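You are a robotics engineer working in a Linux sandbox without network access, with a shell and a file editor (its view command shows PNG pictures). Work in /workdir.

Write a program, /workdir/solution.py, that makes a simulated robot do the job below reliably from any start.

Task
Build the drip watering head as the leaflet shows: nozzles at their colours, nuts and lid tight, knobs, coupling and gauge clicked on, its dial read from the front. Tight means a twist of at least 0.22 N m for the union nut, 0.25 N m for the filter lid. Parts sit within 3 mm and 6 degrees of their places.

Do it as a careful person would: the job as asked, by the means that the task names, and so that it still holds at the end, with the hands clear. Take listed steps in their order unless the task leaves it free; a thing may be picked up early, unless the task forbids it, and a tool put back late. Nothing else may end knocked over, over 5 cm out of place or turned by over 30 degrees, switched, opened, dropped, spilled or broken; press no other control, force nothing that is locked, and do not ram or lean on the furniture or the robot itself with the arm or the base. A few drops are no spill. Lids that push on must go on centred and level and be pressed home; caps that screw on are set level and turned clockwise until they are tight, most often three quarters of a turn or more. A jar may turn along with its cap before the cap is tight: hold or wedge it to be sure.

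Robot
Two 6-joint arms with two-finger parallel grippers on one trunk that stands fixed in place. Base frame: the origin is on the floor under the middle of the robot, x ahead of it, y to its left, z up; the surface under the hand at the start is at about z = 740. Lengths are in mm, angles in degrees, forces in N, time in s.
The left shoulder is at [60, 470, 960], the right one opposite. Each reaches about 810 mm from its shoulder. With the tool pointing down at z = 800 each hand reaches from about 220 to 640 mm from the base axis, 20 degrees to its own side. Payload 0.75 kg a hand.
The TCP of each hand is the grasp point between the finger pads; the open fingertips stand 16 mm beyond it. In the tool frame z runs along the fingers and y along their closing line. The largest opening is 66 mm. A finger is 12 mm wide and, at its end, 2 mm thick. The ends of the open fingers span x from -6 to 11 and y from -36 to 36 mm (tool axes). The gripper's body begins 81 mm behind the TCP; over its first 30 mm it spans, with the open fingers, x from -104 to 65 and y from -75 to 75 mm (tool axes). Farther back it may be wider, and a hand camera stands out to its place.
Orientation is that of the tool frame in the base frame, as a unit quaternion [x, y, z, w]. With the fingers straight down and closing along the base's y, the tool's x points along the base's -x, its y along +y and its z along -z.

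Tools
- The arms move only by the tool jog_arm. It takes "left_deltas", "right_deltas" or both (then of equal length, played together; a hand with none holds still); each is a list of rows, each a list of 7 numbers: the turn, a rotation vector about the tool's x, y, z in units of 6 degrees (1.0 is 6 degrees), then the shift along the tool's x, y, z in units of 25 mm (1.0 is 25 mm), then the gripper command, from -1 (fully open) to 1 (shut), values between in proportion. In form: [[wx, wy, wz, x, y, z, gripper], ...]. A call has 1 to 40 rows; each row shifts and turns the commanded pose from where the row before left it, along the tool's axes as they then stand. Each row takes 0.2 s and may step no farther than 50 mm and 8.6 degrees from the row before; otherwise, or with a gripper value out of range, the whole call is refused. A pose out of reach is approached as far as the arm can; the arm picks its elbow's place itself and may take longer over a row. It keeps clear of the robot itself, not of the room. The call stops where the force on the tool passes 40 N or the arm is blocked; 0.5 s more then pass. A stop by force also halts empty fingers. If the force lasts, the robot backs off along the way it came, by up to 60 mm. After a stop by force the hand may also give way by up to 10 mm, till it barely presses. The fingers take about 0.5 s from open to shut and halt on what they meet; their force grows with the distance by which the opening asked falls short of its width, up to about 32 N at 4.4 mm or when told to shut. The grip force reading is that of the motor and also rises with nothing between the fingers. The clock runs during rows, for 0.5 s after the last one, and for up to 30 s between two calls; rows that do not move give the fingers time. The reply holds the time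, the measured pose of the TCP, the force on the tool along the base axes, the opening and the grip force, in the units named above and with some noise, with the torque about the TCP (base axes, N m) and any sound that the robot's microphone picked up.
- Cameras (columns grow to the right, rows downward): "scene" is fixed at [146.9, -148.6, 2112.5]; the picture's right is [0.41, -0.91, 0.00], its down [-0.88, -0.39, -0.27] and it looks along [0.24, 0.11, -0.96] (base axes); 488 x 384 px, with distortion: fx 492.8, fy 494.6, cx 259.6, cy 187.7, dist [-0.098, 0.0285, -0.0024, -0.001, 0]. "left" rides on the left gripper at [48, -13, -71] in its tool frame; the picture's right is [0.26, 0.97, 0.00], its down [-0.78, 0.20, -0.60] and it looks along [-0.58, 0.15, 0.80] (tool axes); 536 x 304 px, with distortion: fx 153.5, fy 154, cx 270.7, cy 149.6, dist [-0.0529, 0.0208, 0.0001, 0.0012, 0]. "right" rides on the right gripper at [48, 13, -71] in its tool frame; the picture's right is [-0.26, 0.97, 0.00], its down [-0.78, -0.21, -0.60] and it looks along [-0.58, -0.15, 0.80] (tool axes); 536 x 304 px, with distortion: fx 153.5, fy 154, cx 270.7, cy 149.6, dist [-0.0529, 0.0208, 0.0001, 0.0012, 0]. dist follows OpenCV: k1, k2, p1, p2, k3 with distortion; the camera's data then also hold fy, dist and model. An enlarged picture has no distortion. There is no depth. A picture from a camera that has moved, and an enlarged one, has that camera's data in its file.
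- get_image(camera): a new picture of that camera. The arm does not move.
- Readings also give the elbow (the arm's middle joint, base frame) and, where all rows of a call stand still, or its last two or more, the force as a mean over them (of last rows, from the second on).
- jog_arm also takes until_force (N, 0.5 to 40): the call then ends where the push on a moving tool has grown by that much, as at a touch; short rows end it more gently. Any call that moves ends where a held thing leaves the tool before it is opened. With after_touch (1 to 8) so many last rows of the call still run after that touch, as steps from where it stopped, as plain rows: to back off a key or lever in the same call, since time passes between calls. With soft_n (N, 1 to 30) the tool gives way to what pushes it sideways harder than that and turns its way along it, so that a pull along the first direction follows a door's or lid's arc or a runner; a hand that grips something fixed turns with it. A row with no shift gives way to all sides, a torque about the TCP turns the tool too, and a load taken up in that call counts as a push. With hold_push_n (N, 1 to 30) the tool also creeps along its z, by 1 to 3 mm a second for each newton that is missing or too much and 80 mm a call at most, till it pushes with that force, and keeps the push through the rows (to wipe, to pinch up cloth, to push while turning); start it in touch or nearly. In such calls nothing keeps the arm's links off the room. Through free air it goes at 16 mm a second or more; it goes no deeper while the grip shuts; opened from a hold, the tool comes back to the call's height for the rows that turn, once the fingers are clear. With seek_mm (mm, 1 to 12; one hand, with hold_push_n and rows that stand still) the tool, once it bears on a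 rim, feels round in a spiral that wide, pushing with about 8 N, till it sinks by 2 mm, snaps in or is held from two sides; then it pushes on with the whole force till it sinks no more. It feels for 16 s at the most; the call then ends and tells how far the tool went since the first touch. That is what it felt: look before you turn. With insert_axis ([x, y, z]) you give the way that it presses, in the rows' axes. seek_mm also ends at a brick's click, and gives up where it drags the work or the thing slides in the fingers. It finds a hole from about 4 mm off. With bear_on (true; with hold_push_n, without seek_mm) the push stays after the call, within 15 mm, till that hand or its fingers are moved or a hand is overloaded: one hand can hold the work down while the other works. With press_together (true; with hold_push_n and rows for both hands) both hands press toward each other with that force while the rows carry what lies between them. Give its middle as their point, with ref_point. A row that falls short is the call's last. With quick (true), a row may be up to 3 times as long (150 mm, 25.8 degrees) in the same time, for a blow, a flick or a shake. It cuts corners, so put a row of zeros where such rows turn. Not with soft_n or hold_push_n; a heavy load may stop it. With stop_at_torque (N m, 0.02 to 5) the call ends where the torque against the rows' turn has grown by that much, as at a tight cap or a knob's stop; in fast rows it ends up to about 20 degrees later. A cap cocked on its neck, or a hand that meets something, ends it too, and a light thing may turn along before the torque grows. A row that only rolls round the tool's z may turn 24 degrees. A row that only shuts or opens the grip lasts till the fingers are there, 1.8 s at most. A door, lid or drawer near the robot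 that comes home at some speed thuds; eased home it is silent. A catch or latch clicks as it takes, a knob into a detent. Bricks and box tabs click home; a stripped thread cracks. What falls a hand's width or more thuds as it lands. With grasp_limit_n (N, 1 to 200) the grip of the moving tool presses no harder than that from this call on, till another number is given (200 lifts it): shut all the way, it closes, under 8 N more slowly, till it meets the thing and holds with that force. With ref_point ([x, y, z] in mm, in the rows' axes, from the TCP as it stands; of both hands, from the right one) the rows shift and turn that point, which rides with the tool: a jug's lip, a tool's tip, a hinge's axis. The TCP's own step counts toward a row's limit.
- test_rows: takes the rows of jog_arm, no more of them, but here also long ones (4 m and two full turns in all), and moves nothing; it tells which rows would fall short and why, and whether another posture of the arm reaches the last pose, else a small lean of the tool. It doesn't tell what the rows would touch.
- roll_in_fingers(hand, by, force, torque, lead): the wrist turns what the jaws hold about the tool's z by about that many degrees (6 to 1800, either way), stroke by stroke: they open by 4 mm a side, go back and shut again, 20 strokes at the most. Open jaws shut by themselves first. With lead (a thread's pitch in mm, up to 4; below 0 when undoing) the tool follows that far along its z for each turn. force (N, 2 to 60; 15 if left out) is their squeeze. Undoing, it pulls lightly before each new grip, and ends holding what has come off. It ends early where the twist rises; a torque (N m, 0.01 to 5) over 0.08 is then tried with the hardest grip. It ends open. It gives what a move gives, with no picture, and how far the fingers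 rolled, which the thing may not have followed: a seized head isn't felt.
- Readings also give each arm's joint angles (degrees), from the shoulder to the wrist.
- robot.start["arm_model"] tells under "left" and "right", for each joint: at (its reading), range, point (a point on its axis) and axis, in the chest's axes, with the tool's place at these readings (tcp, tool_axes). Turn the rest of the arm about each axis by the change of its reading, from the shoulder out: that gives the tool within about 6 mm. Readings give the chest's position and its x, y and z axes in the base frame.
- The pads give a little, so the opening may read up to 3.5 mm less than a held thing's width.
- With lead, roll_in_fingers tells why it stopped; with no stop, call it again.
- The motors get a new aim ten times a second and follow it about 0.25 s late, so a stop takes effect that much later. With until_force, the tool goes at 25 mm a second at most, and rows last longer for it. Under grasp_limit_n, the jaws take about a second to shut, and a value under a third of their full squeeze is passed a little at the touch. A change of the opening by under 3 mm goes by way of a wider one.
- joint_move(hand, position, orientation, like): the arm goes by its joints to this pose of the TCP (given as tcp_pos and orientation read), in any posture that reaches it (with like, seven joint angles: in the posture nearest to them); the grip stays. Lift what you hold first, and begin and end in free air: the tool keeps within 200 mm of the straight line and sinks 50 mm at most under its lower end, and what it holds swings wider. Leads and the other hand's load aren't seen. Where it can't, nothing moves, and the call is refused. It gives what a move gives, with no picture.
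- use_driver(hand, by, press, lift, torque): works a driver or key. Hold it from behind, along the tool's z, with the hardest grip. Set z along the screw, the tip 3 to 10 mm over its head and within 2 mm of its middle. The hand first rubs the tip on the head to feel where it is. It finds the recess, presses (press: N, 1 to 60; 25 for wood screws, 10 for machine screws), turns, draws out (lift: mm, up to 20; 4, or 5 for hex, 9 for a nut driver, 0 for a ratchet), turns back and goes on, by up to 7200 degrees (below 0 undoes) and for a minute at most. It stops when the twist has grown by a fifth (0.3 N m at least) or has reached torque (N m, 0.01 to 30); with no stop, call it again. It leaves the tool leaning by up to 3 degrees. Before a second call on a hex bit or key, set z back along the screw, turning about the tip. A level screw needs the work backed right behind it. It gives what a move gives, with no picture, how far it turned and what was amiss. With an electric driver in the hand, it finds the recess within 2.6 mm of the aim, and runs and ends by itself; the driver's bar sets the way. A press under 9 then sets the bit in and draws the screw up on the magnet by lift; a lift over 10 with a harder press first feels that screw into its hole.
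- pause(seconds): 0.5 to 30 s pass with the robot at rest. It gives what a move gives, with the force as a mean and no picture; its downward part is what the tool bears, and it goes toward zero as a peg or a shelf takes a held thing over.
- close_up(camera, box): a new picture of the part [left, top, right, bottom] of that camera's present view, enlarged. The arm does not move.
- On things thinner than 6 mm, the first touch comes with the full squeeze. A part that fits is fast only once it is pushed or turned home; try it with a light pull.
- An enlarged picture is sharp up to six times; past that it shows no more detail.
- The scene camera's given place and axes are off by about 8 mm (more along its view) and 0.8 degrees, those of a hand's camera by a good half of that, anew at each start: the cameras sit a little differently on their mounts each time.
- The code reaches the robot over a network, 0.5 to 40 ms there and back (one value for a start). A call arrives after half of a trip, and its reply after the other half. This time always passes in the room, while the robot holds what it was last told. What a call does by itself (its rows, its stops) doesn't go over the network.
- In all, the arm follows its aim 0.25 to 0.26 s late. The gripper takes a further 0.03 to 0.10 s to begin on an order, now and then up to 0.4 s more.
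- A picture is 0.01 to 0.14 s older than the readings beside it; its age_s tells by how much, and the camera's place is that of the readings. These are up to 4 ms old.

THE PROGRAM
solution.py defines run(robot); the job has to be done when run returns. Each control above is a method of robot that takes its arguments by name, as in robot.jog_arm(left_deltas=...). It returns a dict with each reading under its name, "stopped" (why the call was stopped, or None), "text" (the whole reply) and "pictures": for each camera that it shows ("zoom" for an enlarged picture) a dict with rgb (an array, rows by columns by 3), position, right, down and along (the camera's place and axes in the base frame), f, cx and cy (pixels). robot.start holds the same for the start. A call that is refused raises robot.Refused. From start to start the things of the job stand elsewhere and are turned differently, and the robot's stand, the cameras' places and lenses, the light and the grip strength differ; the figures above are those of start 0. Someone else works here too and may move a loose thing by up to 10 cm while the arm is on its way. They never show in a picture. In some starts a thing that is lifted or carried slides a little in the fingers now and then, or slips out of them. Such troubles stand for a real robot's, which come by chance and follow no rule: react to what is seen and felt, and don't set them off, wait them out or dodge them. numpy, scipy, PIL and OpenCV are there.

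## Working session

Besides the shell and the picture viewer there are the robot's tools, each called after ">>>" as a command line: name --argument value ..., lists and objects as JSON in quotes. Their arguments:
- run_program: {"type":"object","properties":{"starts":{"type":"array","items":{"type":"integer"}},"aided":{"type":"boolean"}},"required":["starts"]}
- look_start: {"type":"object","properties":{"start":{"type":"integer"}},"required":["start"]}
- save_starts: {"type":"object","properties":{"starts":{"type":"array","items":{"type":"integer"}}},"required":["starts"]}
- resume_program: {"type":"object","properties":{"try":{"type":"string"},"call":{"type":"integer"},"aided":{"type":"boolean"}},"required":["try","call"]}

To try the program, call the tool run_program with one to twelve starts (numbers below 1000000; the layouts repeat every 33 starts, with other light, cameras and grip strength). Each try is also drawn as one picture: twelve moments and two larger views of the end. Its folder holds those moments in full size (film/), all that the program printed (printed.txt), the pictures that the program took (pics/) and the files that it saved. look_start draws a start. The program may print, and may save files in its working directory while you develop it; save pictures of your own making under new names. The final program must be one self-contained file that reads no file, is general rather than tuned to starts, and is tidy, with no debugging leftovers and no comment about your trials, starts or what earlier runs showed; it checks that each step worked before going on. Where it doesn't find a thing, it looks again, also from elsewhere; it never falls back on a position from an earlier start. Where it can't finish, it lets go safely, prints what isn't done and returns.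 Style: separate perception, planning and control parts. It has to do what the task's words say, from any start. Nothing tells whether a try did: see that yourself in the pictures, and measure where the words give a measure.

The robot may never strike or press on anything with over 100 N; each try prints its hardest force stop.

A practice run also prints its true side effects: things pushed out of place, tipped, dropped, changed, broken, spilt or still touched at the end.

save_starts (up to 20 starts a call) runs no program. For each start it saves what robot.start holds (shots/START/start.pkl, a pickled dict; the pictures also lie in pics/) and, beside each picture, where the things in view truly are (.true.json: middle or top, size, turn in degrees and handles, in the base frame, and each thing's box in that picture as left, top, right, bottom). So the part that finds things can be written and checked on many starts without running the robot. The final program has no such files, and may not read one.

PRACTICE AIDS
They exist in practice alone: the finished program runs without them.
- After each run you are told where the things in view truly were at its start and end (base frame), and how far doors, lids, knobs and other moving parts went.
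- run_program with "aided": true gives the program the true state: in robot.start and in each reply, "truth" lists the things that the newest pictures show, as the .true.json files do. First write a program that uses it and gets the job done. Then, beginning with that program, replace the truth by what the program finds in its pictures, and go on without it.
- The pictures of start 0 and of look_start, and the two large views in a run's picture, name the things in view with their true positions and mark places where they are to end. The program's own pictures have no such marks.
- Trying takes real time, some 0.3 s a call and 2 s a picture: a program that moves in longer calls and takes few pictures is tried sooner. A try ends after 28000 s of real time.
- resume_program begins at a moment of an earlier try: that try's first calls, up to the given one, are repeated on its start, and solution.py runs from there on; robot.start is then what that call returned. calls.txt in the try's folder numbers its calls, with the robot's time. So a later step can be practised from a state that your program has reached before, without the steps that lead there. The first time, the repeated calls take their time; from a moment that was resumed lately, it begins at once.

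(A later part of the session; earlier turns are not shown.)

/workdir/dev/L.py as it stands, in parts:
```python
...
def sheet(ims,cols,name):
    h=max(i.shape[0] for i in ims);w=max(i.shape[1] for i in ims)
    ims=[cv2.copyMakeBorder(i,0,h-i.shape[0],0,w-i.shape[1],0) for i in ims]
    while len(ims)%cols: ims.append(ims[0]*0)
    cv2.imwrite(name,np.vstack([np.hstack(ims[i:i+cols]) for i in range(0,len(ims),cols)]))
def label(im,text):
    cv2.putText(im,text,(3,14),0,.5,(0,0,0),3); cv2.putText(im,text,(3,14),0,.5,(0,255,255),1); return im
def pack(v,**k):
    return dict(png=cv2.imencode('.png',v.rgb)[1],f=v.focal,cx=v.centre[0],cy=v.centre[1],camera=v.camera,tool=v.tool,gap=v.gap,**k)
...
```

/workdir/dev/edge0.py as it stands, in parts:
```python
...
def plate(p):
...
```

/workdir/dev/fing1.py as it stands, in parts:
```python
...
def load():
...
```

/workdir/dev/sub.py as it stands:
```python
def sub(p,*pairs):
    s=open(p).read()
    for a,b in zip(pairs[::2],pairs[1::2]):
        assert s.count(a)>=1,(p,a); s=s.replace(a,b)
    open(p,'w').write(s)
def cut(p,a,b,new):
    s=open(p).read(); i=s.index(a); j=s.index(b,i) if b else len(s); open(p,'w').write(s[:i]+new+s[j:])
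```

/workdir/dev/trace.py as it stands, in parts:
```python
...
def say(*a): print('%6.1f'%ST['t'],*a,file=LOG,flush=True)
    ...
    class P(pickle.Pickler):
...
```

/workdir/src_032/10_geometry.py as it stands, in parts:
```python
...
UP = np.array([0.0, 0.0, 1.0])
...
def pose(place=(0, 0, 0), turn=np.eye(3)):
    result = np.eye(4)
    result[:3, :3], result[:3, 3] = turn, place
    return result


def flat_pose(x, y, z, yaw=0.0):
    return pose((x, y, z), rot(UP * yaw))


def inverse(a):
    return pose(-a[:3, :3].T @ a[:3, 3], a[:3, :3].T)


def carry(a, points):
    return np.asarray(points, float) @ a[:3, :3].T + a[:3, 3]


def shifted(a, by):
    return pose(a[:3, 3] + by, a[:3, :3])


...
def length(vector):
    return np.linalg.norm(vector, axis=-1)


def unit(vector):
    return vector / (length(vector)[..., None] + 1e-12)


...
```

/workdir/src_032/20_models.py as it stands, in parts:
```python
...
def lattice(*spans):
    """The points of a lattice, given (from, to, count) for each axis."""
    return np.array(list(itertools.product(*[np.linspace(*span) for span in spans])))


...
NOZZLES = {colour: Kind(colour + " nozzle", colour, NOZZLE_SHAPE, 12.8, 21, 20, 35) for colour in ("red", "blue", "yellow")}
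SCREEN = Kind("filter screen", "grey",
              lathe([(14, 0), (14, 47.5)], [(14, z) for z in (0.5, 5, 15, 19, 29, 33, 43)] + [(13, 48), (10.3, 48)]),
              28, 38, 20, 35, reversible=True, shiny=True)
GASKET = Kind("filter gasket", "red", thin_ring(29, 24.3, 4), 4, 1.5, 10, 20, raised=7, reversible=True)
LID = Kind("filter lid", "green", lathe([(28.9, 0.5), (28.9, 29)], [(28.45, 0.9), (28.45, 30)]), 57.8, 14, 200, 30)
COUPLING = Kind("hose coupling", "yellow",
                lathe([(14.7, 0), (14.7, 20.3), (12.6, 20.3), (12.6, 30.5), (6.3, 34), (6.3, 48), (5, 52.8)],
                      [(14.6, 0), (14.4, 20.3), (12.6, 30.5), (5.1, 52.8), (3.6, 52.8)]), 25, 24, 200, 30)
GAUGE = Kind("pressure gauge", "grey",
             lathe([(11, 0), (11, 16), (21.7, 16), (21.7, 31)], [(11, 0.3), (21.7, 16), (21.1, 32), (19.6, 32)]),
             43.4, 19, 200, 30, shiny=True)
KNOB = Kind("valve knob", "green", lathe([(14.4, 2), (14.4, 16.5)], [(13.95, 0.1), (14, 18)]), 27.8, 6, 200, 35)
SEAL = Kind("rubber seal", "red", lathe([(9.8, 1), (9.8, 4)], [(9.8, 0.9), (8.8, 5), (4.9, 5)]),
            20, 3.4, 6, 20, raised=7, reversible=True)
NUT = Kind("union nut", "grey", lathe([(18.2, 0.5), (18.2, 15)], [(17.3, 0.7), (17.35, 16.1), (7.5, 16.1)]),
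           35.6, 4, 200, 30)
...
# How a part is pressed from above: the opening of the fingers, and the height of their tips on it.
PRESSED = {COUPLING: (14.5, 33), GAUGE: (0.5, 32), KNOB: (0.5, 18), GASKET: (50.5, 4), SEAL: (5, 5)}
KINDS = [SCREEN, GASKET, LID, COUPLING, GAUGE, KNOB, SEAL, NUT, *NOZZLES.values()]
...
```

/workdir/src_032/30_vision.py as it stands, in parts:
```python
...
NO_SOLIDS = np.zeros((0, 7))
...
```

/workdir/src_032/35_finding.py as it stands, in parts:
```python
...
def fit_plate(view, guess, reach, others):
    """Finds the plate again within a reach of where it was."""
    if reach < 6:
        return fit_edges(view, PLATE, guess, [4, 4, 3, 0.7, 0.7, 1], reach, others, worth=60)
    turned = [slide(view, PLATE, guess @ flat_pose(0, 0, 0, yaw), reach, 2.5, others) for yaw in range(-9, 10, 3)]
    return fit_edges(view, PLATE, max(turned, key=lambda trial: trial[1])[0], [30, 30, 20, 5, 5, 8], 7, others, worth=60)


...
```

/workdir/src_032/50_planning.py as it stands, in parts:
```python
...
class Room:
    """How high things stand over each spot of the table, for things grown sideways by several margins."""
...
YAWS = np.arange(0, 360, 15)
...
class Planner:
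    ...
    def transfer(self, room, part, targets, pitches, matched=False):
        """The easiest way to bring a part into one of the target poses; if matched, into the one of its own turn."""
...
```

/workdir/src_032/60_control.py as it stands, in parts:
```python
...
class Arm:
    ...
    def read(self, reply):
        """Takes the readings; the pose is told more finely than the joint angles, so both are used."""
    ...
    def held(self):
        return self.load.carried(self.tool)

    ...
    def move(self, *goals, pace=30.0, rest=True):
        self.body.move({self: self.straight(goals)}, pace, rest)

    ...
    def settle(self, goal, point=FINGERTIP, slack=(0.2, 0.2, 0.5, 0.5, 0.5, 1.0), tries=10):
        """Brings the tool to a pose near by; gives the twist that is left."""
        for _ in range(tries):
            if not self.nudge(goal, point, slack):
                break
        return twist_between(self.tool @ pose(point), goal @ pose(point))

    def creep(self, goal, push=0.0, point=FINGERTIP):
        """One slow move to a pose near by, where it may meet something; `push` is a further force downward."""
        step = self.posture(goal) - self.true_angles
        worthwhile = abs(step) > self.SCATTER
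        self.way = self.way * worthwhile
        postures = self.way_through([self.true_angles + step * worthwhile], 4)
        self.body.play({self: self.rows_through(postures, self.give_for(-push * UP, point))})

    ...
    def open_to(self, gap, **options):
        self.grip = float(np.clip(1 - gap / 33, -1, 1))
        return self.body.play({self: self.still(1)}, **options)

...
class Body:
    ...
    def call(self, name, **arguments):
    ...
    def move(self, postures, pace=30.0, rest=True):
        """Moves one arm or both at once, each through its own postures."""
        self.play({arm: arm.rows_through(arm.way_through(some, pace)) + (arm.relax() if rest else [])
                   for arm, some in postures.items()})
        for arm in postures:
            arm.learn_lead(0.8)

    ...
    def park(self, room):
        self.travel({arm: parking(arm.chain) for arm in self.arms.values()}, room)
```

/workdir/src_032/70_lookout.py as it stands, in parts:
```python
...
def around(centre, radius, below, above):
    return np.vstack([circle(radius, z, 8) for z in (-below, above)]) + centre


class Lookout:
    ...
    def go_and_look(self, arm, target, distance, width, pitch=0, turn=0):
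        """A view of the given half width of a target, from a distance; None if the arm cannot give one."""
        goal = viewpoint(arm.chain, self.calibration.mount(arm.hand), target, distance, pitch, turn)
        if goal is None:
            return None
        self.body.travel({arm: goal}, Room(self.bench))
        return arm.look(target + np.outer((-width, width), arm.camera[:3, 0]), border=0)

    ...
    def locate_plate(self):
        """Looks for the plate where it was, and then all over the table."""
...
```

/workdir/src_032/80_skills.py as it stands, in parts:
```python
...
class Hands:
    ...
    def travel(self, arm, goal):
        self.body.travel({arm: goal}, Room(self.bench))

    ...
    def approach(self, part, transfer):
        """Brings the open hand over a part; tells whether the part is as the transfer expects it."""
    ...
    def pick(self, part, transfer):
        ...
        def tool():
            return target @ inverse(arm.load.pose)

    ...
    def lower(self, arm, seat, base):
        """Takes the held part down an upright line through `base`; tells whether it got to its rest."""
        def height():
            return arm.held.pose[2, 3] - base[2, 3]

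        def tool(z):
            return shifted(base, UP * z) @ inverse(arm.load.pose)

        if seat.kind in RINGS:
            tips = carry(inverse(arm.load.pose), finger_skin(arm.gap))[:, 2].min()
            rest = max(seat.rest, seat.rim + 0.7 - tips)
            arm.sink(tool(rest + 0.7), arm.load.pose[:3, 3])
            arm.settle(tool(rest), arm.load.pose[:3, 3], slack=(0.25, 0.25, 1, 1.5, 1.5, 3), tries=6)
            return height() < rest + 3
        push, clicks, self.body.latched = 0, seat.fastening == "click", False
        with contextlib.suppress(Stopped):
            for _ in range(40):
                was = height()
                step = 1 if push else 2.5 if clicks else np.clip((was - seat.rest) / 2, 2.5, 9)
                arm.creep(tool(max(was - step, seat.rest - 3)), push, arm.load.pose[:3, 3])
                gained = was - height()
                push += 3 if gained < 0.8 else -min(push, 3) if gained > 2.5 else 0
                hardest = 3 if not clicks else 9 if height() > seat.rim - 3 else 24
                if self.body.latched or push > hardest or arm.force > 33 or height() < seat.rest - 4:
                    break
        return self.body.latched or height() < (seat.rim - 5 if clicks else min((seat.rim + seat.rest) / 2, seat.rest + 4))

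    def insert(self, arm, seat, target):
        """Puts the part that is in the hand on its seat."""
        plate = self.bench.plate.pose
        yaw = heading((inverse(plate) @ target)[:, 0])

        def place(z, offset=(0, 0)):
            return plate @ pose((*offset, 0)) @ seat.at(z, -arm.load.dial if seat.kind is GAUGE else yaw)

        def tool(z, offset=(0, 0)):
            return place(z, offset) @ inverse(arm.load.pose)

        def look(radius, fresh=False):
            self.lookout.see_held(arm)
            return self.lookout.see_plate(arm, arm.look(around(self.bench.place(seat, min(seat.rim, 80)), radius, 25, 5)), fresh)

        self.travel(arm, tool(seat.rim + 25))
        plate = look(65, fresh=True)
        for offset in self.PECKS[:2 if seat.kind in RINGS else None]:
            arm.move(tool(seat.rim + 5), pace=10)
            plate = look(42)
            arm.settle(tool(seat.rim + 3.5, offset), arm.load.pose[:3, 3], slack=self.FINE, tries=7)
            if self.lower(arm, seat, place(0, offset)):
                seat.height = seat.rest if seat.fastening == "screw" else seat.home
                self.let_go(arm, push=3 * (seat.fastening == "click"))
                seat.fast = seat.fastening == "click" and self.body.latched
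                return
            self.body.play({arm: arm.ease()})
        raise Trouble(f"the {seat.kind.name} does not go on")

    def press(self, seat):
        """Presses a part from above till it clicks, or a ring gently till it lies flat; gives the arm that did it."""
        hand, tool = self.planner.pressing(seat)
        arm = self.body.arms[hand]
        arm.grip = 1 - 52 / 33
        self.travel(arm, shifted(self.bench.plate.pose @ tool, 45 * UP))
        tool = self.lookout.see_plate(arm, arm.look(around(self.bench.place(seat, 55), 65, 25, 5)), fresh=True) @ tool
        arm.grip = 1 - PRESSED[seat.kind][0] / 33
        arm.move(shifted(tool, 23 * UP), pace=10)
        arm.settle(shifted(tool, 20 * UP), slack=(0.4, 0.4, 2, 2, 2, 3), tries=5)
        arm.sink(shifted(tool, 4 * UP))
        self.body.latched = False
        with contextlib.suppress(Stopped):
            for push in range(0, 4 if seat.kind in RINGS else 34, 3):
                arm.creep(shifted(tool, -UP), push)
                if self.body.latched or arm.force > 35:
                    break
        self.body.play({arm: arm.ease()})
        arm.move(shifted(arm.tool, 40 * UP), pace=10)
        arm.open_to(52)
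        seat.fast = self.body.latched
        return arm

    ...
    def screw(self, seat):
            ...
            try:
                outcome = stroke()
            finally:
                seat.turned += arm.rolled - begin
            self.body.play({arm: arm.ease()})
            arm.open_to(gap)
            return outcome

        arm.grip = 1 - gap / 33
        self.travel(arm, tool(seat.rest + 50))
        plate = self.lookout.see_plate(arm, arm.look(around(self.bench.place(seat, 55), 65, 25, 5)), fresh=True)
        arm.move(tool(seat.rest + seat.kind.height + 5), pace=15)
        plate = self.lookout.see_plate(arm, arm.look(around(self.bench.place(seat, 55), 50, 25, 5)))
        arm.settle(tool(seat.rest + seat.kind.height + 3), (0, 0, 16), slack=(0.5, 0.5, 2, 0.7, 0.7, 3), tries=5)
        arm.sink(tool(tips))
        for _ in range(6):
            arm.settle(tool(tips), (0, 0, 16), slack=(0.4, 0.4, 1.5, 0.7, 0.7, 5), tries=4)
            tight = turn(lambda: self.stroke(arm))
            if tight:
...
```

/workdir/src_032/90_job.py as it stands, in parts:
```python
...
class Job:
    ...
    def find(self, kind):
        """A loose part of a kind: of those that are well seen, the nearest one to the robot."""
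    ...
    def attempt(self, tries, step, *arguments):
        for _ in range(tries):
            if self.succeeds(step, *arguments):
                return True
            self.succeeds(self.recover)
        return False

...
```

```bash
cd /workdir; cat dev/dbg.py dev/vv.py dev/sub.py; ls dev; cat runs/032_start151/printed.txt | tail -5
```

```text
# ---------------- development helpers
import pickle, time, os
np.set_printoptions(precision=2, suppress=True, linewidth=200)
def draw(view, shape, at, others=NO_SOLIDS, im=None, col=(0,255,0), sc=1.5):
    if im is None: im=cv2.resize(np.ascontiguousarray(view.rgb[:,:,::-1]),None,fx=sc,fy=sc,interpolation=cv2.INTER_CUBIC)
    for p in view.outline(shape,at,others,3)[1]: cv2.circle(im,tuple(np.round(((p+.5)*sc-.5)*16).astype(int)),9,col,-1,cv2.LINE_AA,4)
    return im
def sheet(ims,cols,name):
    h=max(i.shape[0] for i in ims);w=max(i.shape[1] for i in ims)
    ims=[cv2.copyMakeBorder(i,0,h-i.shape[0],0,w-i.shape[1],0) for i in ims]
    while len(ims)%cols: ims.append(ims[0]*0)
    cv2.imwrite(name,np.vstack([np.hstack(ims[i:i+cols]) for i in range(0,len(ims),cols)]))
def label(im,text):
    cv2.putText(im,text,(3,14),0,.5,(0,0,0),3); cv2.putText(im,text,(3,14),0,.5,(0,255,255),1); return im
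def pack(v,**k):
    return dict(png=cv2.imencode('.png',v.rgb)[1],f=v.focal,cx=v.centre[0],cy=v.centre[1],camera=v.camera,tool=v.tool,gap=v.gap,**k)
def unpack(d): return View(dict(d,rgb=cv2.imdecode(d['png'],1)),d['camera'],d['tool'],d['gap'])
import sys; sys.path.insert(0,'dev')
from L import *
KN={k.name:k for k in KINDS}
_c={}
def views(run):
    if run not in _c: _c[run]=pickle.load(open('runs/%s/views.pkl'%run,'rb'))
    return _c[run]
def getv(run,n):
    d=views(run)[n-1]; return unpack(d),d
def crop(v,pts,size=520,shape=None,at=None,others=NO_SOLIDS):
    p=v.pixels(pts); c=(p.min(0)+p.max(0))/2; h=(p.max(0)-p.min(0)).max()/2*1.15; s=size/2/h
    M=np.array([[s,0,size/2-s*c[0]],[0,s,size/2-s*c[1]]]); im=cv2.warpAffine(np.ascontiguousarray(v.rgb[:,:,::-1]),M,(size,size),flags=cv2.INTER_CUBIC)
    im=(255*(im/255.)**0.7).astype(np.uint8)
    if shape:
        for q in v.outline(shape,at,others,7)[1]: cv2.circle(im,tuple(np.round((M@[*q,1])*16).astype(int)),14,(255,0,255),-1,cv2.LINE_AA,4)
    return im
if __name__=='__main__':
    ims=[]
    for a in sys.argv[2:]:
        run,ns=a.split(':')
        for n in ns.split(','):
            v,d=getv(run,int(n)); k=KN[d['kind']]; at=d['things'][0][0]
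            ims.append(label(crop(v,carry(at,k.hull),520,k.shape,at),n+' '+d['tag']))
    sheet(ims,int(sys.argv[1]),'dev/t.png')
def sub(p,*pairs):
    s=open(p).read()
    for a,b in zip(pairs[::2],pairs[1::2]):
        assert s.count(a)>=1,(p,a); s=s.replace(a,b)
    open(p,'w').write(s)
def cut(p,a,b,new):
    s=open(p).read(); i=s.index(a); j=s.index(b,i) if b else len(s); open(p,'w').write(s[:i]+new+s[j:])
L.py
ba0.py
ba1.py
ba2.py
cal.pkl
cal1.py
cal2.py
d1.py
d2.py
d3.py
d4.py
d5.py
dbg.py
edge0.py
ex1.py
ex10r.py
ex11r.py
ex12r.py
ex13r.py
ex14r.py
ex15r.py
ex2.py
ex20.py
ex3.py
ex4.py
ex5.py
ex6.py
ex7.py
ex7r.py
ex8.py
ex9.py
ex9r.py
exlib.py
fing1.py
fing2.py
fing3.py
fing4.py
fr1.py
fr2.py
fr3.py
fr4.py
fr5.py
fr6.py
fr7.py
g1.py
kin0.py
lib.py
m1.png
m1.py
m2.png
m2.py
m3.png
m4.png
mont.py
mounts.pkl
n1.py
p1.py
par.pkl
par2.pkl
poses0.pkl
prof.py
rect.py
sh.py
st1.py
st2.py
st3.py
sub.py
t.png
t1.py
t2.png
tile.py
tmp.py
trace.py
v1.py
vv.py
Not done: blue nozzle
Not done: yellow nozzle
Not done: union nut
Not done: union nut
Not done: union nut
```

```bash
cd /workdir; cat > /tmp/e.py <<'E'
exec(open('dev/sub.py').read())
cut('src/80_skills.py','        push, clicks, self.body.latched = 0,','    def insert(','''        push, stalls, clicks, self.body.latched = 0, 0, seat.fastening == "click", False
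        with contextlib.suppress(Stopped):
            for _ in range(40):
                was = height()
                step = 1 if push else stalls + (2.5 if clicks else np.clip((was - seat.rest) / 2, 2.5, 9))
                arm.creep(tool(max(was - step, seat.rest - 3)), push, arm.load.pose[:3, 3])
                gained, depth = was - height(), seat.rim - height()
                if depth < -1:      # still in the air, where a push would take the hand aside
                    stalls = stalls + 1 if gained < 0.8 else 0
                else:
                    push, stalls = push + (3 if gained < 0.8 else -min(push, 3) if gained > 2.5 else 0), 0
                if clicks and push and length((arm.held.pose - base)[:2, 3]) > 4.3:
                    return False
                hardest = 3 if not clicks else 6 if depth < 1 else 12 if depth < 3 else 24
                if self.body.latched or push > hardest or stalls > 3 or arm.force > 33 or height() < seat.rest - 4:
                    break
        return self.body.latched or height() < (seat.rim - 5 if clicks else min((seat.rim + seat.rest) / 2, seat.rest + 4))

''')
sub('src/80_skills.py','''        arm = self.body.arms[hand]
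        arm.grip = 1 - 52 / 33
        self.travel(arm, shifted(self.bench.plate.pose @ tool, 45 * UP))''','''        arm, (gap, top) = self.body.arms[hand], PRESSED[seat.kind]
        arm.grip, clear = 1 - 52 / 33, 18 + seat.kind.height - top
        self.travel(arm, shifted(self.bench.plate.pose @ tool, (clear + 27) * UP))''',
'''        arm.grip = 1 - PRESSED[seat.kind][0] / 33
        arm.move(shifted(tool, 23 * UP), pace=10)
        arm.settle(shifted(tool, 20 * UP), slack''','''        arm.grip = 1 - gap / 33
        arm.move(shifted(tool, (clear + 5) * UP), pace=10)
        arm.settle(shifted(tool, (clear + 2) * UP), slack''',
'arm.move(shifted(arm.tool, 40 * UP), pace=10)\n        arm.open_to(52)','arm.move(shifted(arm.tool, (clear + 22) * UP), pace=10)\n        arm.open_to(52)')
sub('src/20_models.py','20, 3.4, 6, 20, raised=7','20, 2.6, 6, 20, raised=7','COUPLING: (14.5, 33)','COUPLING: (16, 33)')
E
python3 /tmp/e.py
cat > dev/ex21.py <<'E'

# ---------------- experiment: drop parts over the plate, keep views
def run(robot):
    job=Job(robot); out=[]; drops=[]
    seed=int(os.getcwd().split('start')[-1]); rng=np.random.default_rng(seed)
    try:
        job.attempt(3,job.get_ready); job.attempt(3,job.place_plate)
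        others=[GASKET,LID,COUPLING,GAUGE,SCREEN]
        kinds=[KNOB,SEAL,list(NOZZLES.values())[seed%3],NUT,others[seed%5],others[(seed+2)%5],[KNOB,NUT][seed%2]]
        spots=lattice((-85,85,3),(-65,65,3),(0,0,1)); spots=spots[rng.permutation(9)]
        def drop(kind,spot):
            for _ in range(3):
                part=job.find(kind); room=Room(job.bench,part)
                place=carry(job.bench.plate.pose,spot+np.r_[rng.uniform(-25,25,2),rng.uniform(100,120)])
                t=job.planner.transfer(room,part,[flat_pose(*place,y) for y in YAWS],range(0,36,5))
                if t.cost==np.inf: return
                if job.hands.approach(part,t):
                    arm=job.body.arms[t.hand]; job.hands.pick(part,t)
                    way=np.r_[rng.normal(size=2),0]; way=unit(way)*15
                    job.hands.travel(arm,shifted(t.target@inverse(arm.load.pose),-way))
                    at=arm.held.pose; arm.load=None; arm.grip=1-min(66,arm.gap+14)/33
                    arm.move(shifted(arm.tool,2*way),pace=22); job.body.call('pause',seconds=1.5)
                    drops.append((kind.name,at)); say('DROPPED',kind.name,at[:3,3].round()); arm.move(shifted(arm.tool,30*UP))
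                    return
        for kind,spot in zip(kinds,spots):
            say('=====',kind.name); job.attempt(2,drop,kind,spot)
        job.body.park(Room(job.bench)); T=robot.get_image(camera='scene').get('truth')
        job.lookout.locate_plate()
        for vp,(hand,pitch,turn) in enumerate([('left',0,0),('right',0,0),('left',15,35),('right',15,-35)]):
            arm=job.body.arms[hand]; P=job.bench.plate.pose
            view=job.lookout.go_and_look(arm,P[:3,3]+30*UP,260,240,pitch,turn)
            if view is None: continue
            fit=fit_plate(view,P,5,NO_SOLIDS); P=fit.pose
            out.append(pack(view,vp=vp,tile=None,plate=P)); cv2.imwrite('w%d.png'%vp,view.rgb[:,:,::-1])
            for k,c in enumerate(lattice((-100,100,3),(-85,85,3),(25,25,1))):
                v=arm.look(around(carry(P,c),75,10,10),border=0); out.append(pack(v,vp=vp,tile=c,plate=P))
                if not T: pass
        job.body.park(Room(job.bench))
    except BaseException: say(traceback.format_exc())
    finally: pickle.dump(dict(views=out,drops=drops,truth=locals().get('T')),open('drops.pkl','wb')); pickle.dump(VIEWS,open('views.pkl','wb'))
E
./build.sh dev dev/ex21.py
```

```text
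2466 solution.py
```

>>> run_program --starts '[200,201,202,203,205,207,208,209,211,212]' --aided true

```text
start 200: the program ran to its end; ended at 503 s after 321 calls; force stops 0; side effects: none; picture: runs/033_start200/film.png
truly, at the start (base frame, mm): manifold plate middle [541.0, 46.0, 779.0], turned -97.0 degrees; rubber seal middle [440.0, 400.0, 757.0], turned -90.0 degrees; red nozzle middle [505.0, 330.0, 771.0], turned -90.0 degrees; rubber seal middle [440.0, 330.0, 757.0], turned -90.0 degrees; blue nozzle middle [505.0, 260.0, 771.0], turned -90.0 degrees; rubber seal middle [440.0, 260.0, 757.0], turned -90.0 degrees; yellow nozzle middle [505.0, 400.0, 771.0], turned -90.0 degrees; filter screen middle [580.0, -333.0, 772.0], turned 160.0 degrees; filter gasket middle [449.0, -266.0, 757.0], turned -87.0 degrees; union nut middle [574.0, 422.0, 756.0], turned -45.0 degrees; valve knob middle [643.0, 400.0, 758.0], turned -90.0 degrees; union nut middle [571.0, 344.0, 756.0], turned -156.0 degrees; valve knob middle [643.0, 330.0, 758.0], turned -90.0 degrees; union nut middle [575.0, 255.0, 756.0], turned -90.0 degrees; valve knob middle [643.0, 260.0, 758.0], turned -90.0 degrees; filter lid middle [534.0, -171.0, 763.0], turned -87.0 degrees
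truly, at the end (base frame, mm): manifold plate middle [313.0, 41.0, 779.0], turned -95.0 degrees; rubber seal middle [440.0, 400.0, 757.0], turned -90.0 degrees; red nozzle middle [505.0, 330.0, 771.0], turned -90.0 degrees; rubber seal middle [440.0, 330.0, 757.0], turned -90.0 degrees; blue nozzle middle [505.0, 260.0, 771.0], turned -90.0 degrees; rubber seal middle [345.0, -18.0, 758.0], turned -127.0 degrees; yellow nozzle middle [217.0, 321.0, 748.0], turned -144.0 degrees; filter screen middle [581.0, -333.0, 772.0], turned 160.0 degrees; filter gasket middle [322.0, 133.0, 776.0], turned 91.0 degrees; union nut middle [574.0, 422.0, 756.0], turned -45.0 degrees; valve knob middle [643.0, 400.0, 758.0], turned -90.0 degrees; union nut middle [571.0, 344.0, 756.0], turned -156.0 degrees; valve knob middle [276.0, 160.0, 766.0], turned -135.0 degrees; union nut middle [293.0, 12.0, 775.0], turned -85.0 degrees; valve knob middle [266.0, 16.0, 770.0], turned 85.0 degrees; filter lid middle [534.0, -171.0, 763.0], turned -87.0 degrees
Trouble: stopped in row 6 (right hand): the held thing left the tool; the commanded pose is now the measured one

start 201: the program ran to its end; ended at 478 s after 302 calls; force stops 0; side effects: none; picture: runs/033_start201/film.png
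truly, at the start (base frame, mm): manifold plate middle [507.0, 44.0, 779.0], turned -96.0 degrees; rubber seal middle [440.0, 400.0, 757.0], turned -90.0 degrees; red nozzle middle [505.0, 330.0, 771.0], turned -90.0 degrees; rubber seal middle [440.0, 330.0, 757.0], turned -90.0 degrees; blue nozzle middle [505.0, 260.0, 771.0], turned -90.0 degrees; rubber seal middle [440.0, 260.0, 757.0], turned -90.0 degrees; yellow nozzle middle [505.0, 400.0, 771.0], turned -90.0 degrees; filter screen middle [408.0, -143.0, 772.0], turned -26.0 degrees; filter gasket middle [455.0, -260.0, 757.0], turned -90.0 degrees; union nut middle [575.0, 405.0, 756.0], turned -90.0 degrees; valve knob middle [643.0, 400.0, 758.0], turned -90.0 degrees; union nut middle [575.0, 330.0, 756.0], turned -90.0 degrees; valve knob middle [643.0, 330.0, 758.0], turned -90.0 degrees; union nut middle [575.0, 255.0, 756.0], turned -90.0 degrees; valve knob middle [661.0, 251.0, 758.0], turned 171.0 degrees; filter lid middle [545.0, -170.0, 763.0], turned -90.0 degrees
truly, at the end (base frame, mm): manifold plate middle [310.0, 40.0, 779.0], turned -97.0 degrees; rubber seal middle [440.0, 400.0, 757.0], turned -90.0 degrees; red nozzle middle [456.0, 113.0, 748.0], turned -92.0 degrees; rubber seal middle [440.0, 330.0, 757.0], turned -90.0 degrees; blue nozzle middle [505.0, 260.0, 771.0], turned -90.0 degrees; rubber seal middle [285.0, 71.0, 758.0], turned 162.0 degrees; yellow nozzle middle [505.0, 400.0, 771.0], turned -90.0 degrees; filter screen middle [408.0, -143.0, 772.0], turned -26.0 degrees; filter gasket middle [455.0, -260.0, 757.0], turned -90.0 degrees; union nut middle [575.0, 405.0, 756.0], turned -90.0 degrees; valve knob middle [643.0, 400.0, 758.0], turned -90.0 degrees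; union nut middle [377.0, 31.0, 800.0], turned -123.0 degrees; valve knob middle [643.0, 330.0, 758.0], turned -90.0 degrees; union nut middle [338.0, -12.0, 764.0], turned 175.0 degrees; valve knob middle [209.0, 152.0, 750.0], turned 65.0 degrees; filter lid middle [257.0, 260.0, 755.0], turned 23.0 degrees

start 202: the program ran to its end; ended at 467 s after 291 calls; force stops 0; side effects: drip coupling is still touched; picture: runs/033_start202/film.png
truly, at the start (base frame, mm): manifold plate middle [532.0, -44.0, 779.0], turned -89.0 degrees; rubber seal middle [440.0, 300.0, 757.0], turned -90.0 degrees; red nozzle middle [505.0, 230.0, 771.0], turned -90.0 degrees; rubber seal middle [440.0, 230.0, 757.0], turned -90.0 degrees; blue nozzle middle [505.0, 160.0, 771.0], turned -90.0 degrees; rubber seal middle [440.0, 160.0, 757.0], turned -90.0 degrees; yellow nozzle middle [505.0, 300.0, 771.0], turned -90.0 degrees; filter screen middle [429.0, -425.0, 772.0], turned 55.0 degrees; filter gasket middle [423.0, -362.0, 757.0], turned -83.0 degrees; union nut middle [575.0, 305.0, 756.0], turned -90.0 degrees; valve knob middle [643.0, 300.0, 758.0], turned -90.0 degrees; union nut middle [576.0, 213.0, 756.0], turned -118.0 degrees; valve knob middle [643.0, 230.0, 758.0], turned -90.0 degrees; union nut middle [575.0, 155.0, 756.0], turned -90.0 degrees; valve knob middle [633.0, 179.0, 758.0], turned -162.0 degrees; filter lid middle [502.0, -262.0, 763.0], turned -83.0 degrees
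truly, at the end (base frame, mm): manifold plate middle [312.0, -42.0, 779.0], turned -88.0 degrees; rubber seal middle [440.0, 300.0, 757.0], turned -90.0 degrees; red nozzle middle [505.0, 230.0, 771.0], turned -90.0 degrees; rubber seal middle [440.0, 230.0, 757.0], turned -90.0 degrees; blue nozzle middle [444.0, -9.0, 748.0], turned 115.0 degrees; rubber seal middle [279.0, -18.0, 758.0], turned 46.0 degrees; yellow nozzle middle [505.0, 300.0, 771.0], turned -90.0 degrees; filter screen middle [268.0, -232.0, 754.0], turned -25.0 degrees; filter gasket middle [423.0, -362.0, 757.0], turned -83.0 degrees; union nut middle [575.0, 305.0, 756.0], turned -90.0 degrees; valve knob middle [643.0, 300.0, 758.0], turned -90.0 degrees; union nut middle [576.0, 213.0, 756.0], turned -118.0 degrees; valve knob middle [342.0, 26.0, 770.0], turned -141.0 degrees; union nut middle [216.0, 53.0, 764.0], turned -115.0 degrees; valve knob middle [378.0, -39.0, 796.0], turned 121.0 degrees; filter lid middle [502.0, -262.0, 763.0], turned -83.0 degrees

start 203: the program ran to its end; ended at 642 s after 392 calls; force stops 0; side effects: none; picture: runs/033_start203/film.png
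truly, at the start (base frame, mm): manifold plate middle [563.0, 39.0, 779.0], turned -89.0 degrees; rubber seal middle [440.0, 400.0, 757.0], turned -90.0 degrees; red nozzle middle [505.0, 330.0, 771.0], turned -90.0 degrees; rubber seal middle [440.0, 330.0, 757.0], turned -90.0 degrees; blue nozzle middle [505.0, 260.0, 771.0], turned -90.0 degrees; rubber seal middle [440.0, 260.0, 757.0], turned -90.0 degrees; yellow nozzle middle [505.0, 400.0, 771.0], turned -90.0 degrees; filter screen middle [308.0, -200.0, 764.0], turned -153.0 degrees; filter gasket middle [455.0, -260.0, 757.0], turned -90.0 degrees; union nut middle [575.0, 405.0, 756.0], turned -90.0 degrees; valve knob middle [643.0, 400.0, 758.0], turned -90.0 degrees; union nut middle [575.0, 330.0, 756.0], turned -90.0 degrees; valve knob middle [643.0, 330.0, 758.0], turned -90.0 degrees; union nut middle [575.0, 255.0, 756.0], turned -90.0 degrees; valve knob middle [643.0, 260.0, 758.0], turned -90.0 degrees; filter lid middle [545.0, -170.0, 763.0], turned -90.0 degrees
truly, at the end (base frame, mm): manifold plate middle [310.0, 30.0, 779.0], turned -89.0 degrees; rubber seal middle [440.0, 400.0, 757.0], turned -90.0 degrees; red nozzle middle [505.0, 330.0, 771.0], turned -90.0 degrees; rubber seal middle [440.0, 330.0, 757.0], turned -90.0 degrees; blue nozzle middle [505.0, 260.0, 771.0], turned -90.0 degrees; rubber seal middle [263.0, 51.0, 758.0], turned -144.0 degrees; yellow nozzle middle [359.0, 84.0, 777.0], turned 164.0 degrees; filter screen middle [308.0, -200.0, 764.0], turned -153.0 degrees; filter gasket middle [380.0, -46.0, 770.0], turned -70.0 degrees; union nut middle [575.0, 405.0, 756.0], turned -90.0 degrees; valve knob middle [643.0, 400.0, 758.0], turned -90.0 degrees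; union nut middle [289.0, 11.0, 786.0], turned -13.0 degrees; valve knob middle [643.0, 330.0, 758.0], turned -90.0 degrees; union nut middle [263.0, -82.0, 764.0], turned -134.0 degrees; valve knob middle [328.0, 133.0, 766.0], turned -135.0 degrees; filter lid middle [545.0, -171.0, 763.0], turned -90.0 degrees

start 205: the program ran to its end; ended at 616 s after 380 calls; force stops 0; side effects: none; picture: runs/033_start205/film.png
truly, at the start (base frame, mm): manifold plate middle [510.0, 101.0, 779.0], turned -166.0 degrees; rubber seal middle [440.0, 450.0, 757.0], turned -90.0 degrees; red nozzle middle [505.0, 380.0, 771.0], turned -90.0 degrees; rubber seal middle [440.0, 380.0, 757.0], turned -90.0 degrees; blue nozzle middle [505.0, 310.0, 771.0], turned -90.0 degrees; rubber seal middle [440.0, 310.0, 757.0], turned -90.0 degrees; yellow nozzle middle [505.0, 450.0, 771.0], turned -90.0 degrees; filter screen middle [623.0, -86.0, 772.0], turned 14.0 degrees; filter gasket middle [448.0, -210.0, 757.0], turned -89.0 degrees; union nut middle [575.0, 455.0, 756.0], turned -90.0 degrees; valve knob middle [643.0, 450.0, 758.0], turned -90.0 degrees; union nut middle [575.0, 380.0, 756.0], turned -90.0 degrees; valve knob middle [662.0, 399.0, 758.0], turned -110.0 degrees; union nut middle [575.0, 305.0, 756.0], turned -90.0 degrees; valve knob middle [658.0, 317.0, 758.0], turned 35.0 degrees; filter lid middle [537.0, -119.0, 763.0], turned -89.0 degrees
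truly, at the end (base frame, mm): manifold plate middle [353.0, 71.0, 779.0], turned -161.0 degrees; rubber seal middle [440.0, 450.0, 757.0], turned -90.0 degrees; red nozzle middle [505.0, 380.0, 771.0], turned -90.0 degrees; rubber seal middle [440.0, 380.0, 757.0], turned -90.0 degrees; blue nozzle middle [607.0, -38.0, 748.0], turned -115.0 degrees; rubber seal middle [270.0, 6.0, 758.0], turned -123.0 degrees; yellow nozzle middle [505.0, 450.0, 771.0], turned -90.0 degrees; filter screen middle [623.0, -86.0, 772.0], turned 14.0 degrees; filter gasket middle [318.0, 20.0, 786.0], turned -100.0 degrees; union nut middle [575.0, 455.0, 756.0], turned -90.0 degrees; valve knob middle [643.0, 450.0, 758.0], turned -90.0 degrees; union nut middle [680.0, 253.0, 755.0], turned 59.0 degrees; valve knob middle [662.0, 399.0, 758.0], turned -110.0 degrees; union nut middle [422.0, 1.0, 774.0], turned 15.0 degrees; valve knob middle [269.0, 95.0, 808.0], turned -11.0 degrees; filter lid middle [536.0, -119.0, 763.0], turned -90.0 degrees

start 207: the program ran to its end; ended at 471 s after 304 calls; force stops 0; side effects: drip coupling is still touched; picture: runs/033_start207/film.png
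truly, at the start (base frame, mm): manifold plate middle [533.0, -52.0, 779.0], turned -91.0 degrees; rubber seal middle [440.0, 300.0, 757.0], turned -90.0 degrees; red nozzle middle [505.0, 230.0, 771.0], turned -90.0 degrees; rubber seal middle [440.0, 230.0, 757.0], turned -90.0 degrees; blue nozzle middle [505.0, 160.0, 771.0], turned -90.0 degrees; rubber seal middle [440.0, 160.0, 757.0], turned -90.0 degrees; yellow nozzle middle [505.0, 300.0, 771.0], turned -90.0 degrees; filter screen middle [564.0, -212.0, 772.0], turned -23.0 degrees; filter gasket middle [448.0, -355.0, 757.0], turned -94.0 degrees; union nut middle [577.0, 289.0, 756.0], turned -28.0 degrees; valve knob middle [643.0, 300.0, 758.0], turned -90.0 degrees; union nut middle [575.0, 230.0, 756.0], turned -90.0 degrees; valve knob middle [643.0, 230.0, 758.0], turned -90.0 degrees; union nut middle [575.0, 155.0, 756.0], turned -90.0 degrees; valve knob middle [625.0, 171.0, 758.0], turned 31.0 degrees; filter lid middle [544.0, -271.0, 763.0], turned -94.0 degrees
truly, at the end (base frame, mm): manifold plate middle [316.0, -39.0, 779.0], turned -93.0 degrees; rubber seal middle [440.0, 300.0, 757.0], turned -90.0 degrees; red nozzle middle [385.0, -41.0, 805.0], turned -167.0 degrees; rubber seal middle [440.0, 230.0, 757.0], turned -90.0 degrees; blue nozzle middle [505.0, 160.0, 771.0], turned -90.0 degrees; rubber seal middle [301.0, 62.0, 758.0], turned -105.0 degrees; yellow nozzle middle [505.0, 300.0, 771.0], turned -90.0 degrees; filter screen middle [347.0, -88.0, 770.0], turned 16.0 degrees; filter gasket middle [448.0, -355.0, 757.0], turned -94.0 degrees; union nut middle [577.0, 289.0, 756.0], turned -28.0 degrees; valve knob middle [643.0, 300.0, 758.0], turned -90.0 degrees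; union nut middle [222.0, 123.0, 748.0], turned -35.0 degrees; valve knob middle [643.0, 230.0, 758.0], turned -90.0 degrees; union nut middle [191.0, -16.0, 748.0], turned -59.0 degrees; valve knob middle [611.0, -87.0, 754.0], turned 55.0 degrees; filter lid middle [544.0, -271.0, 763.0], turned -94.0 degrees

start 208: the program ran to its end; ended at 527 s after 327 calls; force stops 0; side effects: none; picture: runs/033_start208/film.png
truly, at the start (base frame, mm): manifold plate middle [513.0, -6.0, 779.0], turned -95.0 degrees; rubber seal middle [490.0, 350.0, 757.0], turned -90.0 degrees; red nozzle middle [555.0, 280.0, 771.0], turned -90.0 degrees; rubber seal middle [490.0, 280.0, 757.0], turned -90.0 degrees; blue nozzle middle [555.0, 210.0, 771.0], turned -90.0 degrees; rubber seal middle [490.0, 210.0, 757.0], turned -90.0 degrees; yellow nozzle middle [555.0, 350.0, 771.0], turned -90.0 degrees; filter screen middle [287.0, -171.0, 764.0], turned 85.0 degrees; filter gasket middle [505.0, -310.0, 757.0], turned -90.0 degrees; union nut middle [636.0, 338.0, 756.0], turned 125.0 degrees; valve knob middle [694.0, 362.0, 758.0], turned -19.0 degrees; union nut middle [625.0, 280.0, 756.0], turned -90.0 degrees; valve knob middle [693.0, 280.0, 758.0], turned -90.0 degrees; union nut middle [625.0, 205.0, 756.0], turned -90.0 degrees; valve knob middle [693.0, 220.0, 758.0], turned 114.0 degrees; filter lid middle [595.0, -220.0, 763.0], turned -90.0 degrees
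truly, at the end (base frame, mm): manifold plate middle [318.0, -13.0, 779.0], turned -97.0 degrees; rubber seal middle [490.0, 350.0, 757.0], turned -90.0 degrees; red nozzle middle [555.0, 280.0, 771.0], turned -90.0 degrees; rubber seal middle [490.0, 280.0, 757.0], turned -90.0 degrees; blue nozzle middle [192.0, -68.0, 748.0], turned -36.0 degrees; rubber seal middle [351.0, 5.0, 758.0], turned -127.0 degrees; yellow nozzle middle [555.0, 350.0, 771.0], turned -90.0 degrees; filter screen middle [287.0, -171.0, 764.0], turned 85.0 degrees; filter gasket middle [350.0, 79.0, 778.0], turned -31.0 degrees; union nut middle [636.0, 338.0, 756.0], turned 125.0 degrees; valve knob middle [694.0, 362.0, 758.0], turned -19.0 degrees; union nut middle [625.0, 280.0, 756.0], turned -90.0 degrees; union nut middle [374.0, -152.0, 757.0], turned 137.0 degrees; valve knob middle [273.0, 81.0, 808.0], turned -175.0 degrees; filter lid middle [595.0, -219.0, 763.0], turned -90.0 degrees; hose coupling middle [588.0, -299.0, 774.0], turned -30.0 degrees

start 209: the program ran to its end; ended at 353 s after 240 calls; force stops 0; side effects: none; picture: runs/033_start209/film.png
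truly, at the start (base frame, mm): manifold plate middle [394.0, 100.0, 779.0], turned -94.0 degrees; rubber seal middle [440.0, 455.0, 757.0], turned -91.0 degrees; red nozzle middle [504.0, 384.0, 771.0], turned -91.0 degrees; rubber seal middle [439.0, 385.0, 757.0], turned -91.0 degrees; blue nozzle middle [504.0, 314.0, 771.0], turned -91.0 degrees; rubber seal middle [439.0, 315.0, 757.0], turned -91.0 degrees; yellow nozzle middle [505.0, 454.0, 771.0], turned -91.0 degrees; filter screen middle [599.0, 183.0, 764.0], turned 169.0 degrees; filter gasket middle [430.0, -209.0, 757.0], turned -87.0 degrees; union nut middle [575.0, 459.0, 756.0], turned -91.0 degrees; valve knob middle [643.0, 453.0, 758.0], turned -91.0 degrees; union nut middle [574.0, 384.0, 756.0], turned -91.0 degrees; valve knob middle [650.0, 395.0, 758.0], turned -117.0 degrees; union nut middle [574.0, 309.0, 756.0], turned -91.0 degrees; valve knob middle [660.0, 308.0, 758.0], turned 141.0 degrees; filter lid middle [514.0, -114.0, 763.0], turned -87.0 degrees
truly, at the end (base frame, mm): manifold plate middle [394.0, 100.0, 779.0], turned -94.0 degrees; rubber seal middle [440.0, 456.0, 757.0], turned -91.0 degrees; red nozzle middle [504.0, 385.0, 771.0], turned -91.0 degrees; rubber seal middle [439.0, 386.0, 757.0], turned -91.0 degrees; blue nozzle middle [503.0, 315.0, 771.0], turned -91.0 degrees; rubber seal middle [342.0, 207.0, 758.0], turned -117.0 degrees; yellow nozzle middle [327.0, 86.0, 764.0], turned -68.0 degrees; filter screen middle [401.0, -42.0, 766.0], turned -155.0 degrees; filter gasket middle [430.0, -209.0, 757.0], turned -87.0 degrees; union nut middle [575.0, 459.0, 756.0], turned -91.0 degrees; valve knob middle [643.0, 453.0, 758.0], turned -91.0 degrees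; union nut middle [521.0, 189.0, 758.0], turned -92.0 degrees; valve knob middle [649.0, 395.0, 758.0], turned -117.0 degrees; union nut middle [547.0, 149.0, 748.0], turned -156.0 degrees; valve knob middle [322.0, 158.0, 766.0], turned 151.0 degrees; filter lid middle [277.0, -38.0, 763.0], turned -17.0 degrees

start 211: the program ran to its end; ended at 479 s after 306 calls; force stops 0; side effects: none; picture: runs/033_start211/film.png
truly, at the start (base frame, mm): manifold plate middle [545.0, 100.0, 779.0], turned -86.0 degrees; rubber seal middle [440.0, 450.0, 757.0], turned -90.0 degrees; red nozzle middle [505.0, 380.0, 771.0], turned -90.0 degrees; rubber seal middle [440.0, 380.0, 757.0], turned -90.0 degrees; blue nozzle middle [505.0, 310.0, 771.0], turned -90.0 degrees; rubber seal middle [440.0, 310.0, 757.0], turned -90.0 degrees; yellow nozzle middle [505.0, 450.0, 771.0], turned -90.0 degrees; filter screen middle [652.0, -59.0, 772.0], turned -93.0 degrees; filter gasket middle [446.0, -212.0, 757.0], turned -90.0 degrees; union nut middle [575.0, 455.0, 756.0], turned -90.0 degrees; valve knob middle [643.0, 450.0, 758.0], turned -90.0 degrees; union nut middle [575.0, 380.0, 756.0], turned -90.0 degrees; valve knob middle [659.0, 393.0, 758.0], turned -12.0 degrees; union nut middle [575.0, 305.0, 756.0], turned -90.0 degrees; valve knob middle [662.0, 297.0, 758.0], turned -75.0 degrees; filter lid middle [536.0, -121.0, 763.0], turned -90.0 degrees
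truly, at the end (base frame, mm): manifold plate middle [314.0, 71.0, 779.0], turned -84.0 degrees; rubber seal middle [440.0, 450.0, 757.0], turned -90.0 degrees; red nozzle middle [505.0, 380.0, 771.0], turned -90.0 degrees; rubber seal middle [440.0, 380.0, 757.0], turned -90.0 degrees; blue nozzle middle [334.0, -148.0, 748.0], turned 175.0 degrees; rubber seal middle [375.0, 35.0, 778.0], turned 144.0 degrees; yellow nozzle middle [505.0, 450.0, 771.0], turned -90.0 degrees; filter screen middle [652.0, -59.0, 772.0], turned -93.0 degrees; filter gasket middle [446.0, -212.0, 757.0], turned -90.0 degrees; union nut middle [575.0, 455.0, 756.0], turned -90.0 degrees; valve knob middle [643.0, 450.0, 758.0], turned -90.0 degrees; union nut middle [232.0, 113.0, 764.0], turned -169.0 degrees; valve knob middle [659.0, 393.0, 758.0], turned -12.0 degrees; union nut middle [351.0, 35.0, 764.0], turned -126.0 degrees; valve knob middle [299.0, -38.0, 766.0], turned -120.0 degrees; filter lid middle [348.0, -67.0, 764.0], turned 41.0 degrees

start 212: the program ran to its end; ended at 552 s after 334 calls; force stops 0; side effects: drip coupling is still touched; picture: runs/033_start212/film.png
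truly, at the start (base frame, mm): manifold plate middle [485.0, 41.0, 779.0], turned -165.0 degrees; rubber seal middle [442.0, 392.0, 757.0], turned -91.0 degrees; red nozzle middle [506.0, 321.0, 771.0], turned -91.0 degrees; rubber seal middle [441.0, 322.0, 757.0], turned -91.0 degrees; blue nozzle middle [505.0, 251.0, 771.0], turned -91.0 degrees; rubber seal middle [440.0, 252.0, 757.0], turned -91.0 degrees; yellow nozzle middle [507.0, 391.0, 771.0], turned -91.0 degrees; filter screen middle [445.0, -147.0, 772.0], turned -13.0 degrees; filter gasket middle [417.0, -277.0, 757.0], turned -96.0 degrees; union nut middle [577.0, 395.0, 756.0], turned -91.0 degrees; valve knob middle [645.0, 389.0, 758.0], turned -91.0 degrees; union nut middle [576.0, 320.0, 756.0], turned -91.0 degrees; valve knob middle [632.0, 334.0, 758.0], turned -109.0 degrees; union nut middle [575.0, 245.0, 756.0], turned -91.0 degrees; valve knob middle [643.0, 250.0, 758.0], turned -91.0 degrees; filter lid middle [523.0, -209.0, 763.0], turned 178.0 degrees
truly, at the end (base frame, mm): manifold plate middle [363.0, 12.0, 779.0], turned -165.0 degrees; rubber seal middle [442.0, 393.0, 757.0], turned -91.0 degrees; red nozzle middle [506.0, 322.0, 771.0], turned -91.0 degrees; rubber seal middle [441.0, 322.0, 757.0], turned -91.0 degrees; blue nozzle middle [505.0, 252.0, 771.0], turned -91.0 degrees; rubber seal middle [455.0, -2.0, 758.0], turned 164.0 degrees; yellow nozzle middle [210.0, 145.0, 748.0], turned 13.0 degrees; filter screen middle [318.0, -34.0, 770.0], turned 120.0 degrees; filter gasket middle [417.0, -277.0, 757.0], turned -96.0 degrees; union nut middle [425.0, 2.0, 775.0], turned -6.0 degrees; valve knob middle [645.0, 390.0, 758.0], turned -91.0 degrees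; union nut middle [576.0, 321.0, 756.0], turned -91.0 degrees; valve knob middle [436.0, 167.0, 754.0], turned 44.0 degrees; union nut middle [575.0, 246.0, 756.0], turned -91.0 degrees; valve knob middle [311.0, 70.0, 766.0], turned -135.0 degrees; filter lid middle [523.0, -209.0, 763.0], turned 178.0 degrees
```

```bash
cd /workdir; python3 - <<'E'
import sys; sys.path.insert(0,'dev')
from L import *
import glob
ims=[label(cv2.imread(f),f[9:17]) for f in sorted(glob.glob('runs/033*/w0.png'))]
sheet(ims,3,'dev/t.png')
E
grep -h "DROPPED\|PRINT" runs/033_start20{2,7}/log.txt
```

```text
 255.6 DROPPED valve knob [387. -32. 849.]
 285.0 DROPPED rubber seal [265. -40. 849.]
 310.1 DROPPED blue nozzle [377.  13. 842.]
 335.9 DROPPED union nut [231.  55. 850.]
 364.1 DROPPED hose coupling [ 372. -132.  860.]
 389.2 DROPPED filter screen [ 285. -131.  853.]
 419.7 DROPPED valve knob [316. -36. 843.]
 248.0 DROPPED valve knob [404.  28. 846.]
 278.2 DROPPED rubber seal [296.  61. 846.]
 307.8 DROPPED red nozzle [388. -37. 850.]
 337.1 DROPPED union nut [238. -31. 850.]
 370.7 DROPPED hose coupling [ 228. -119.  850.]
 395.5 DROPPED filter screen [333. -67. 858.]
 425.1 DROPPED union nut [244.  53. 846.]
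```

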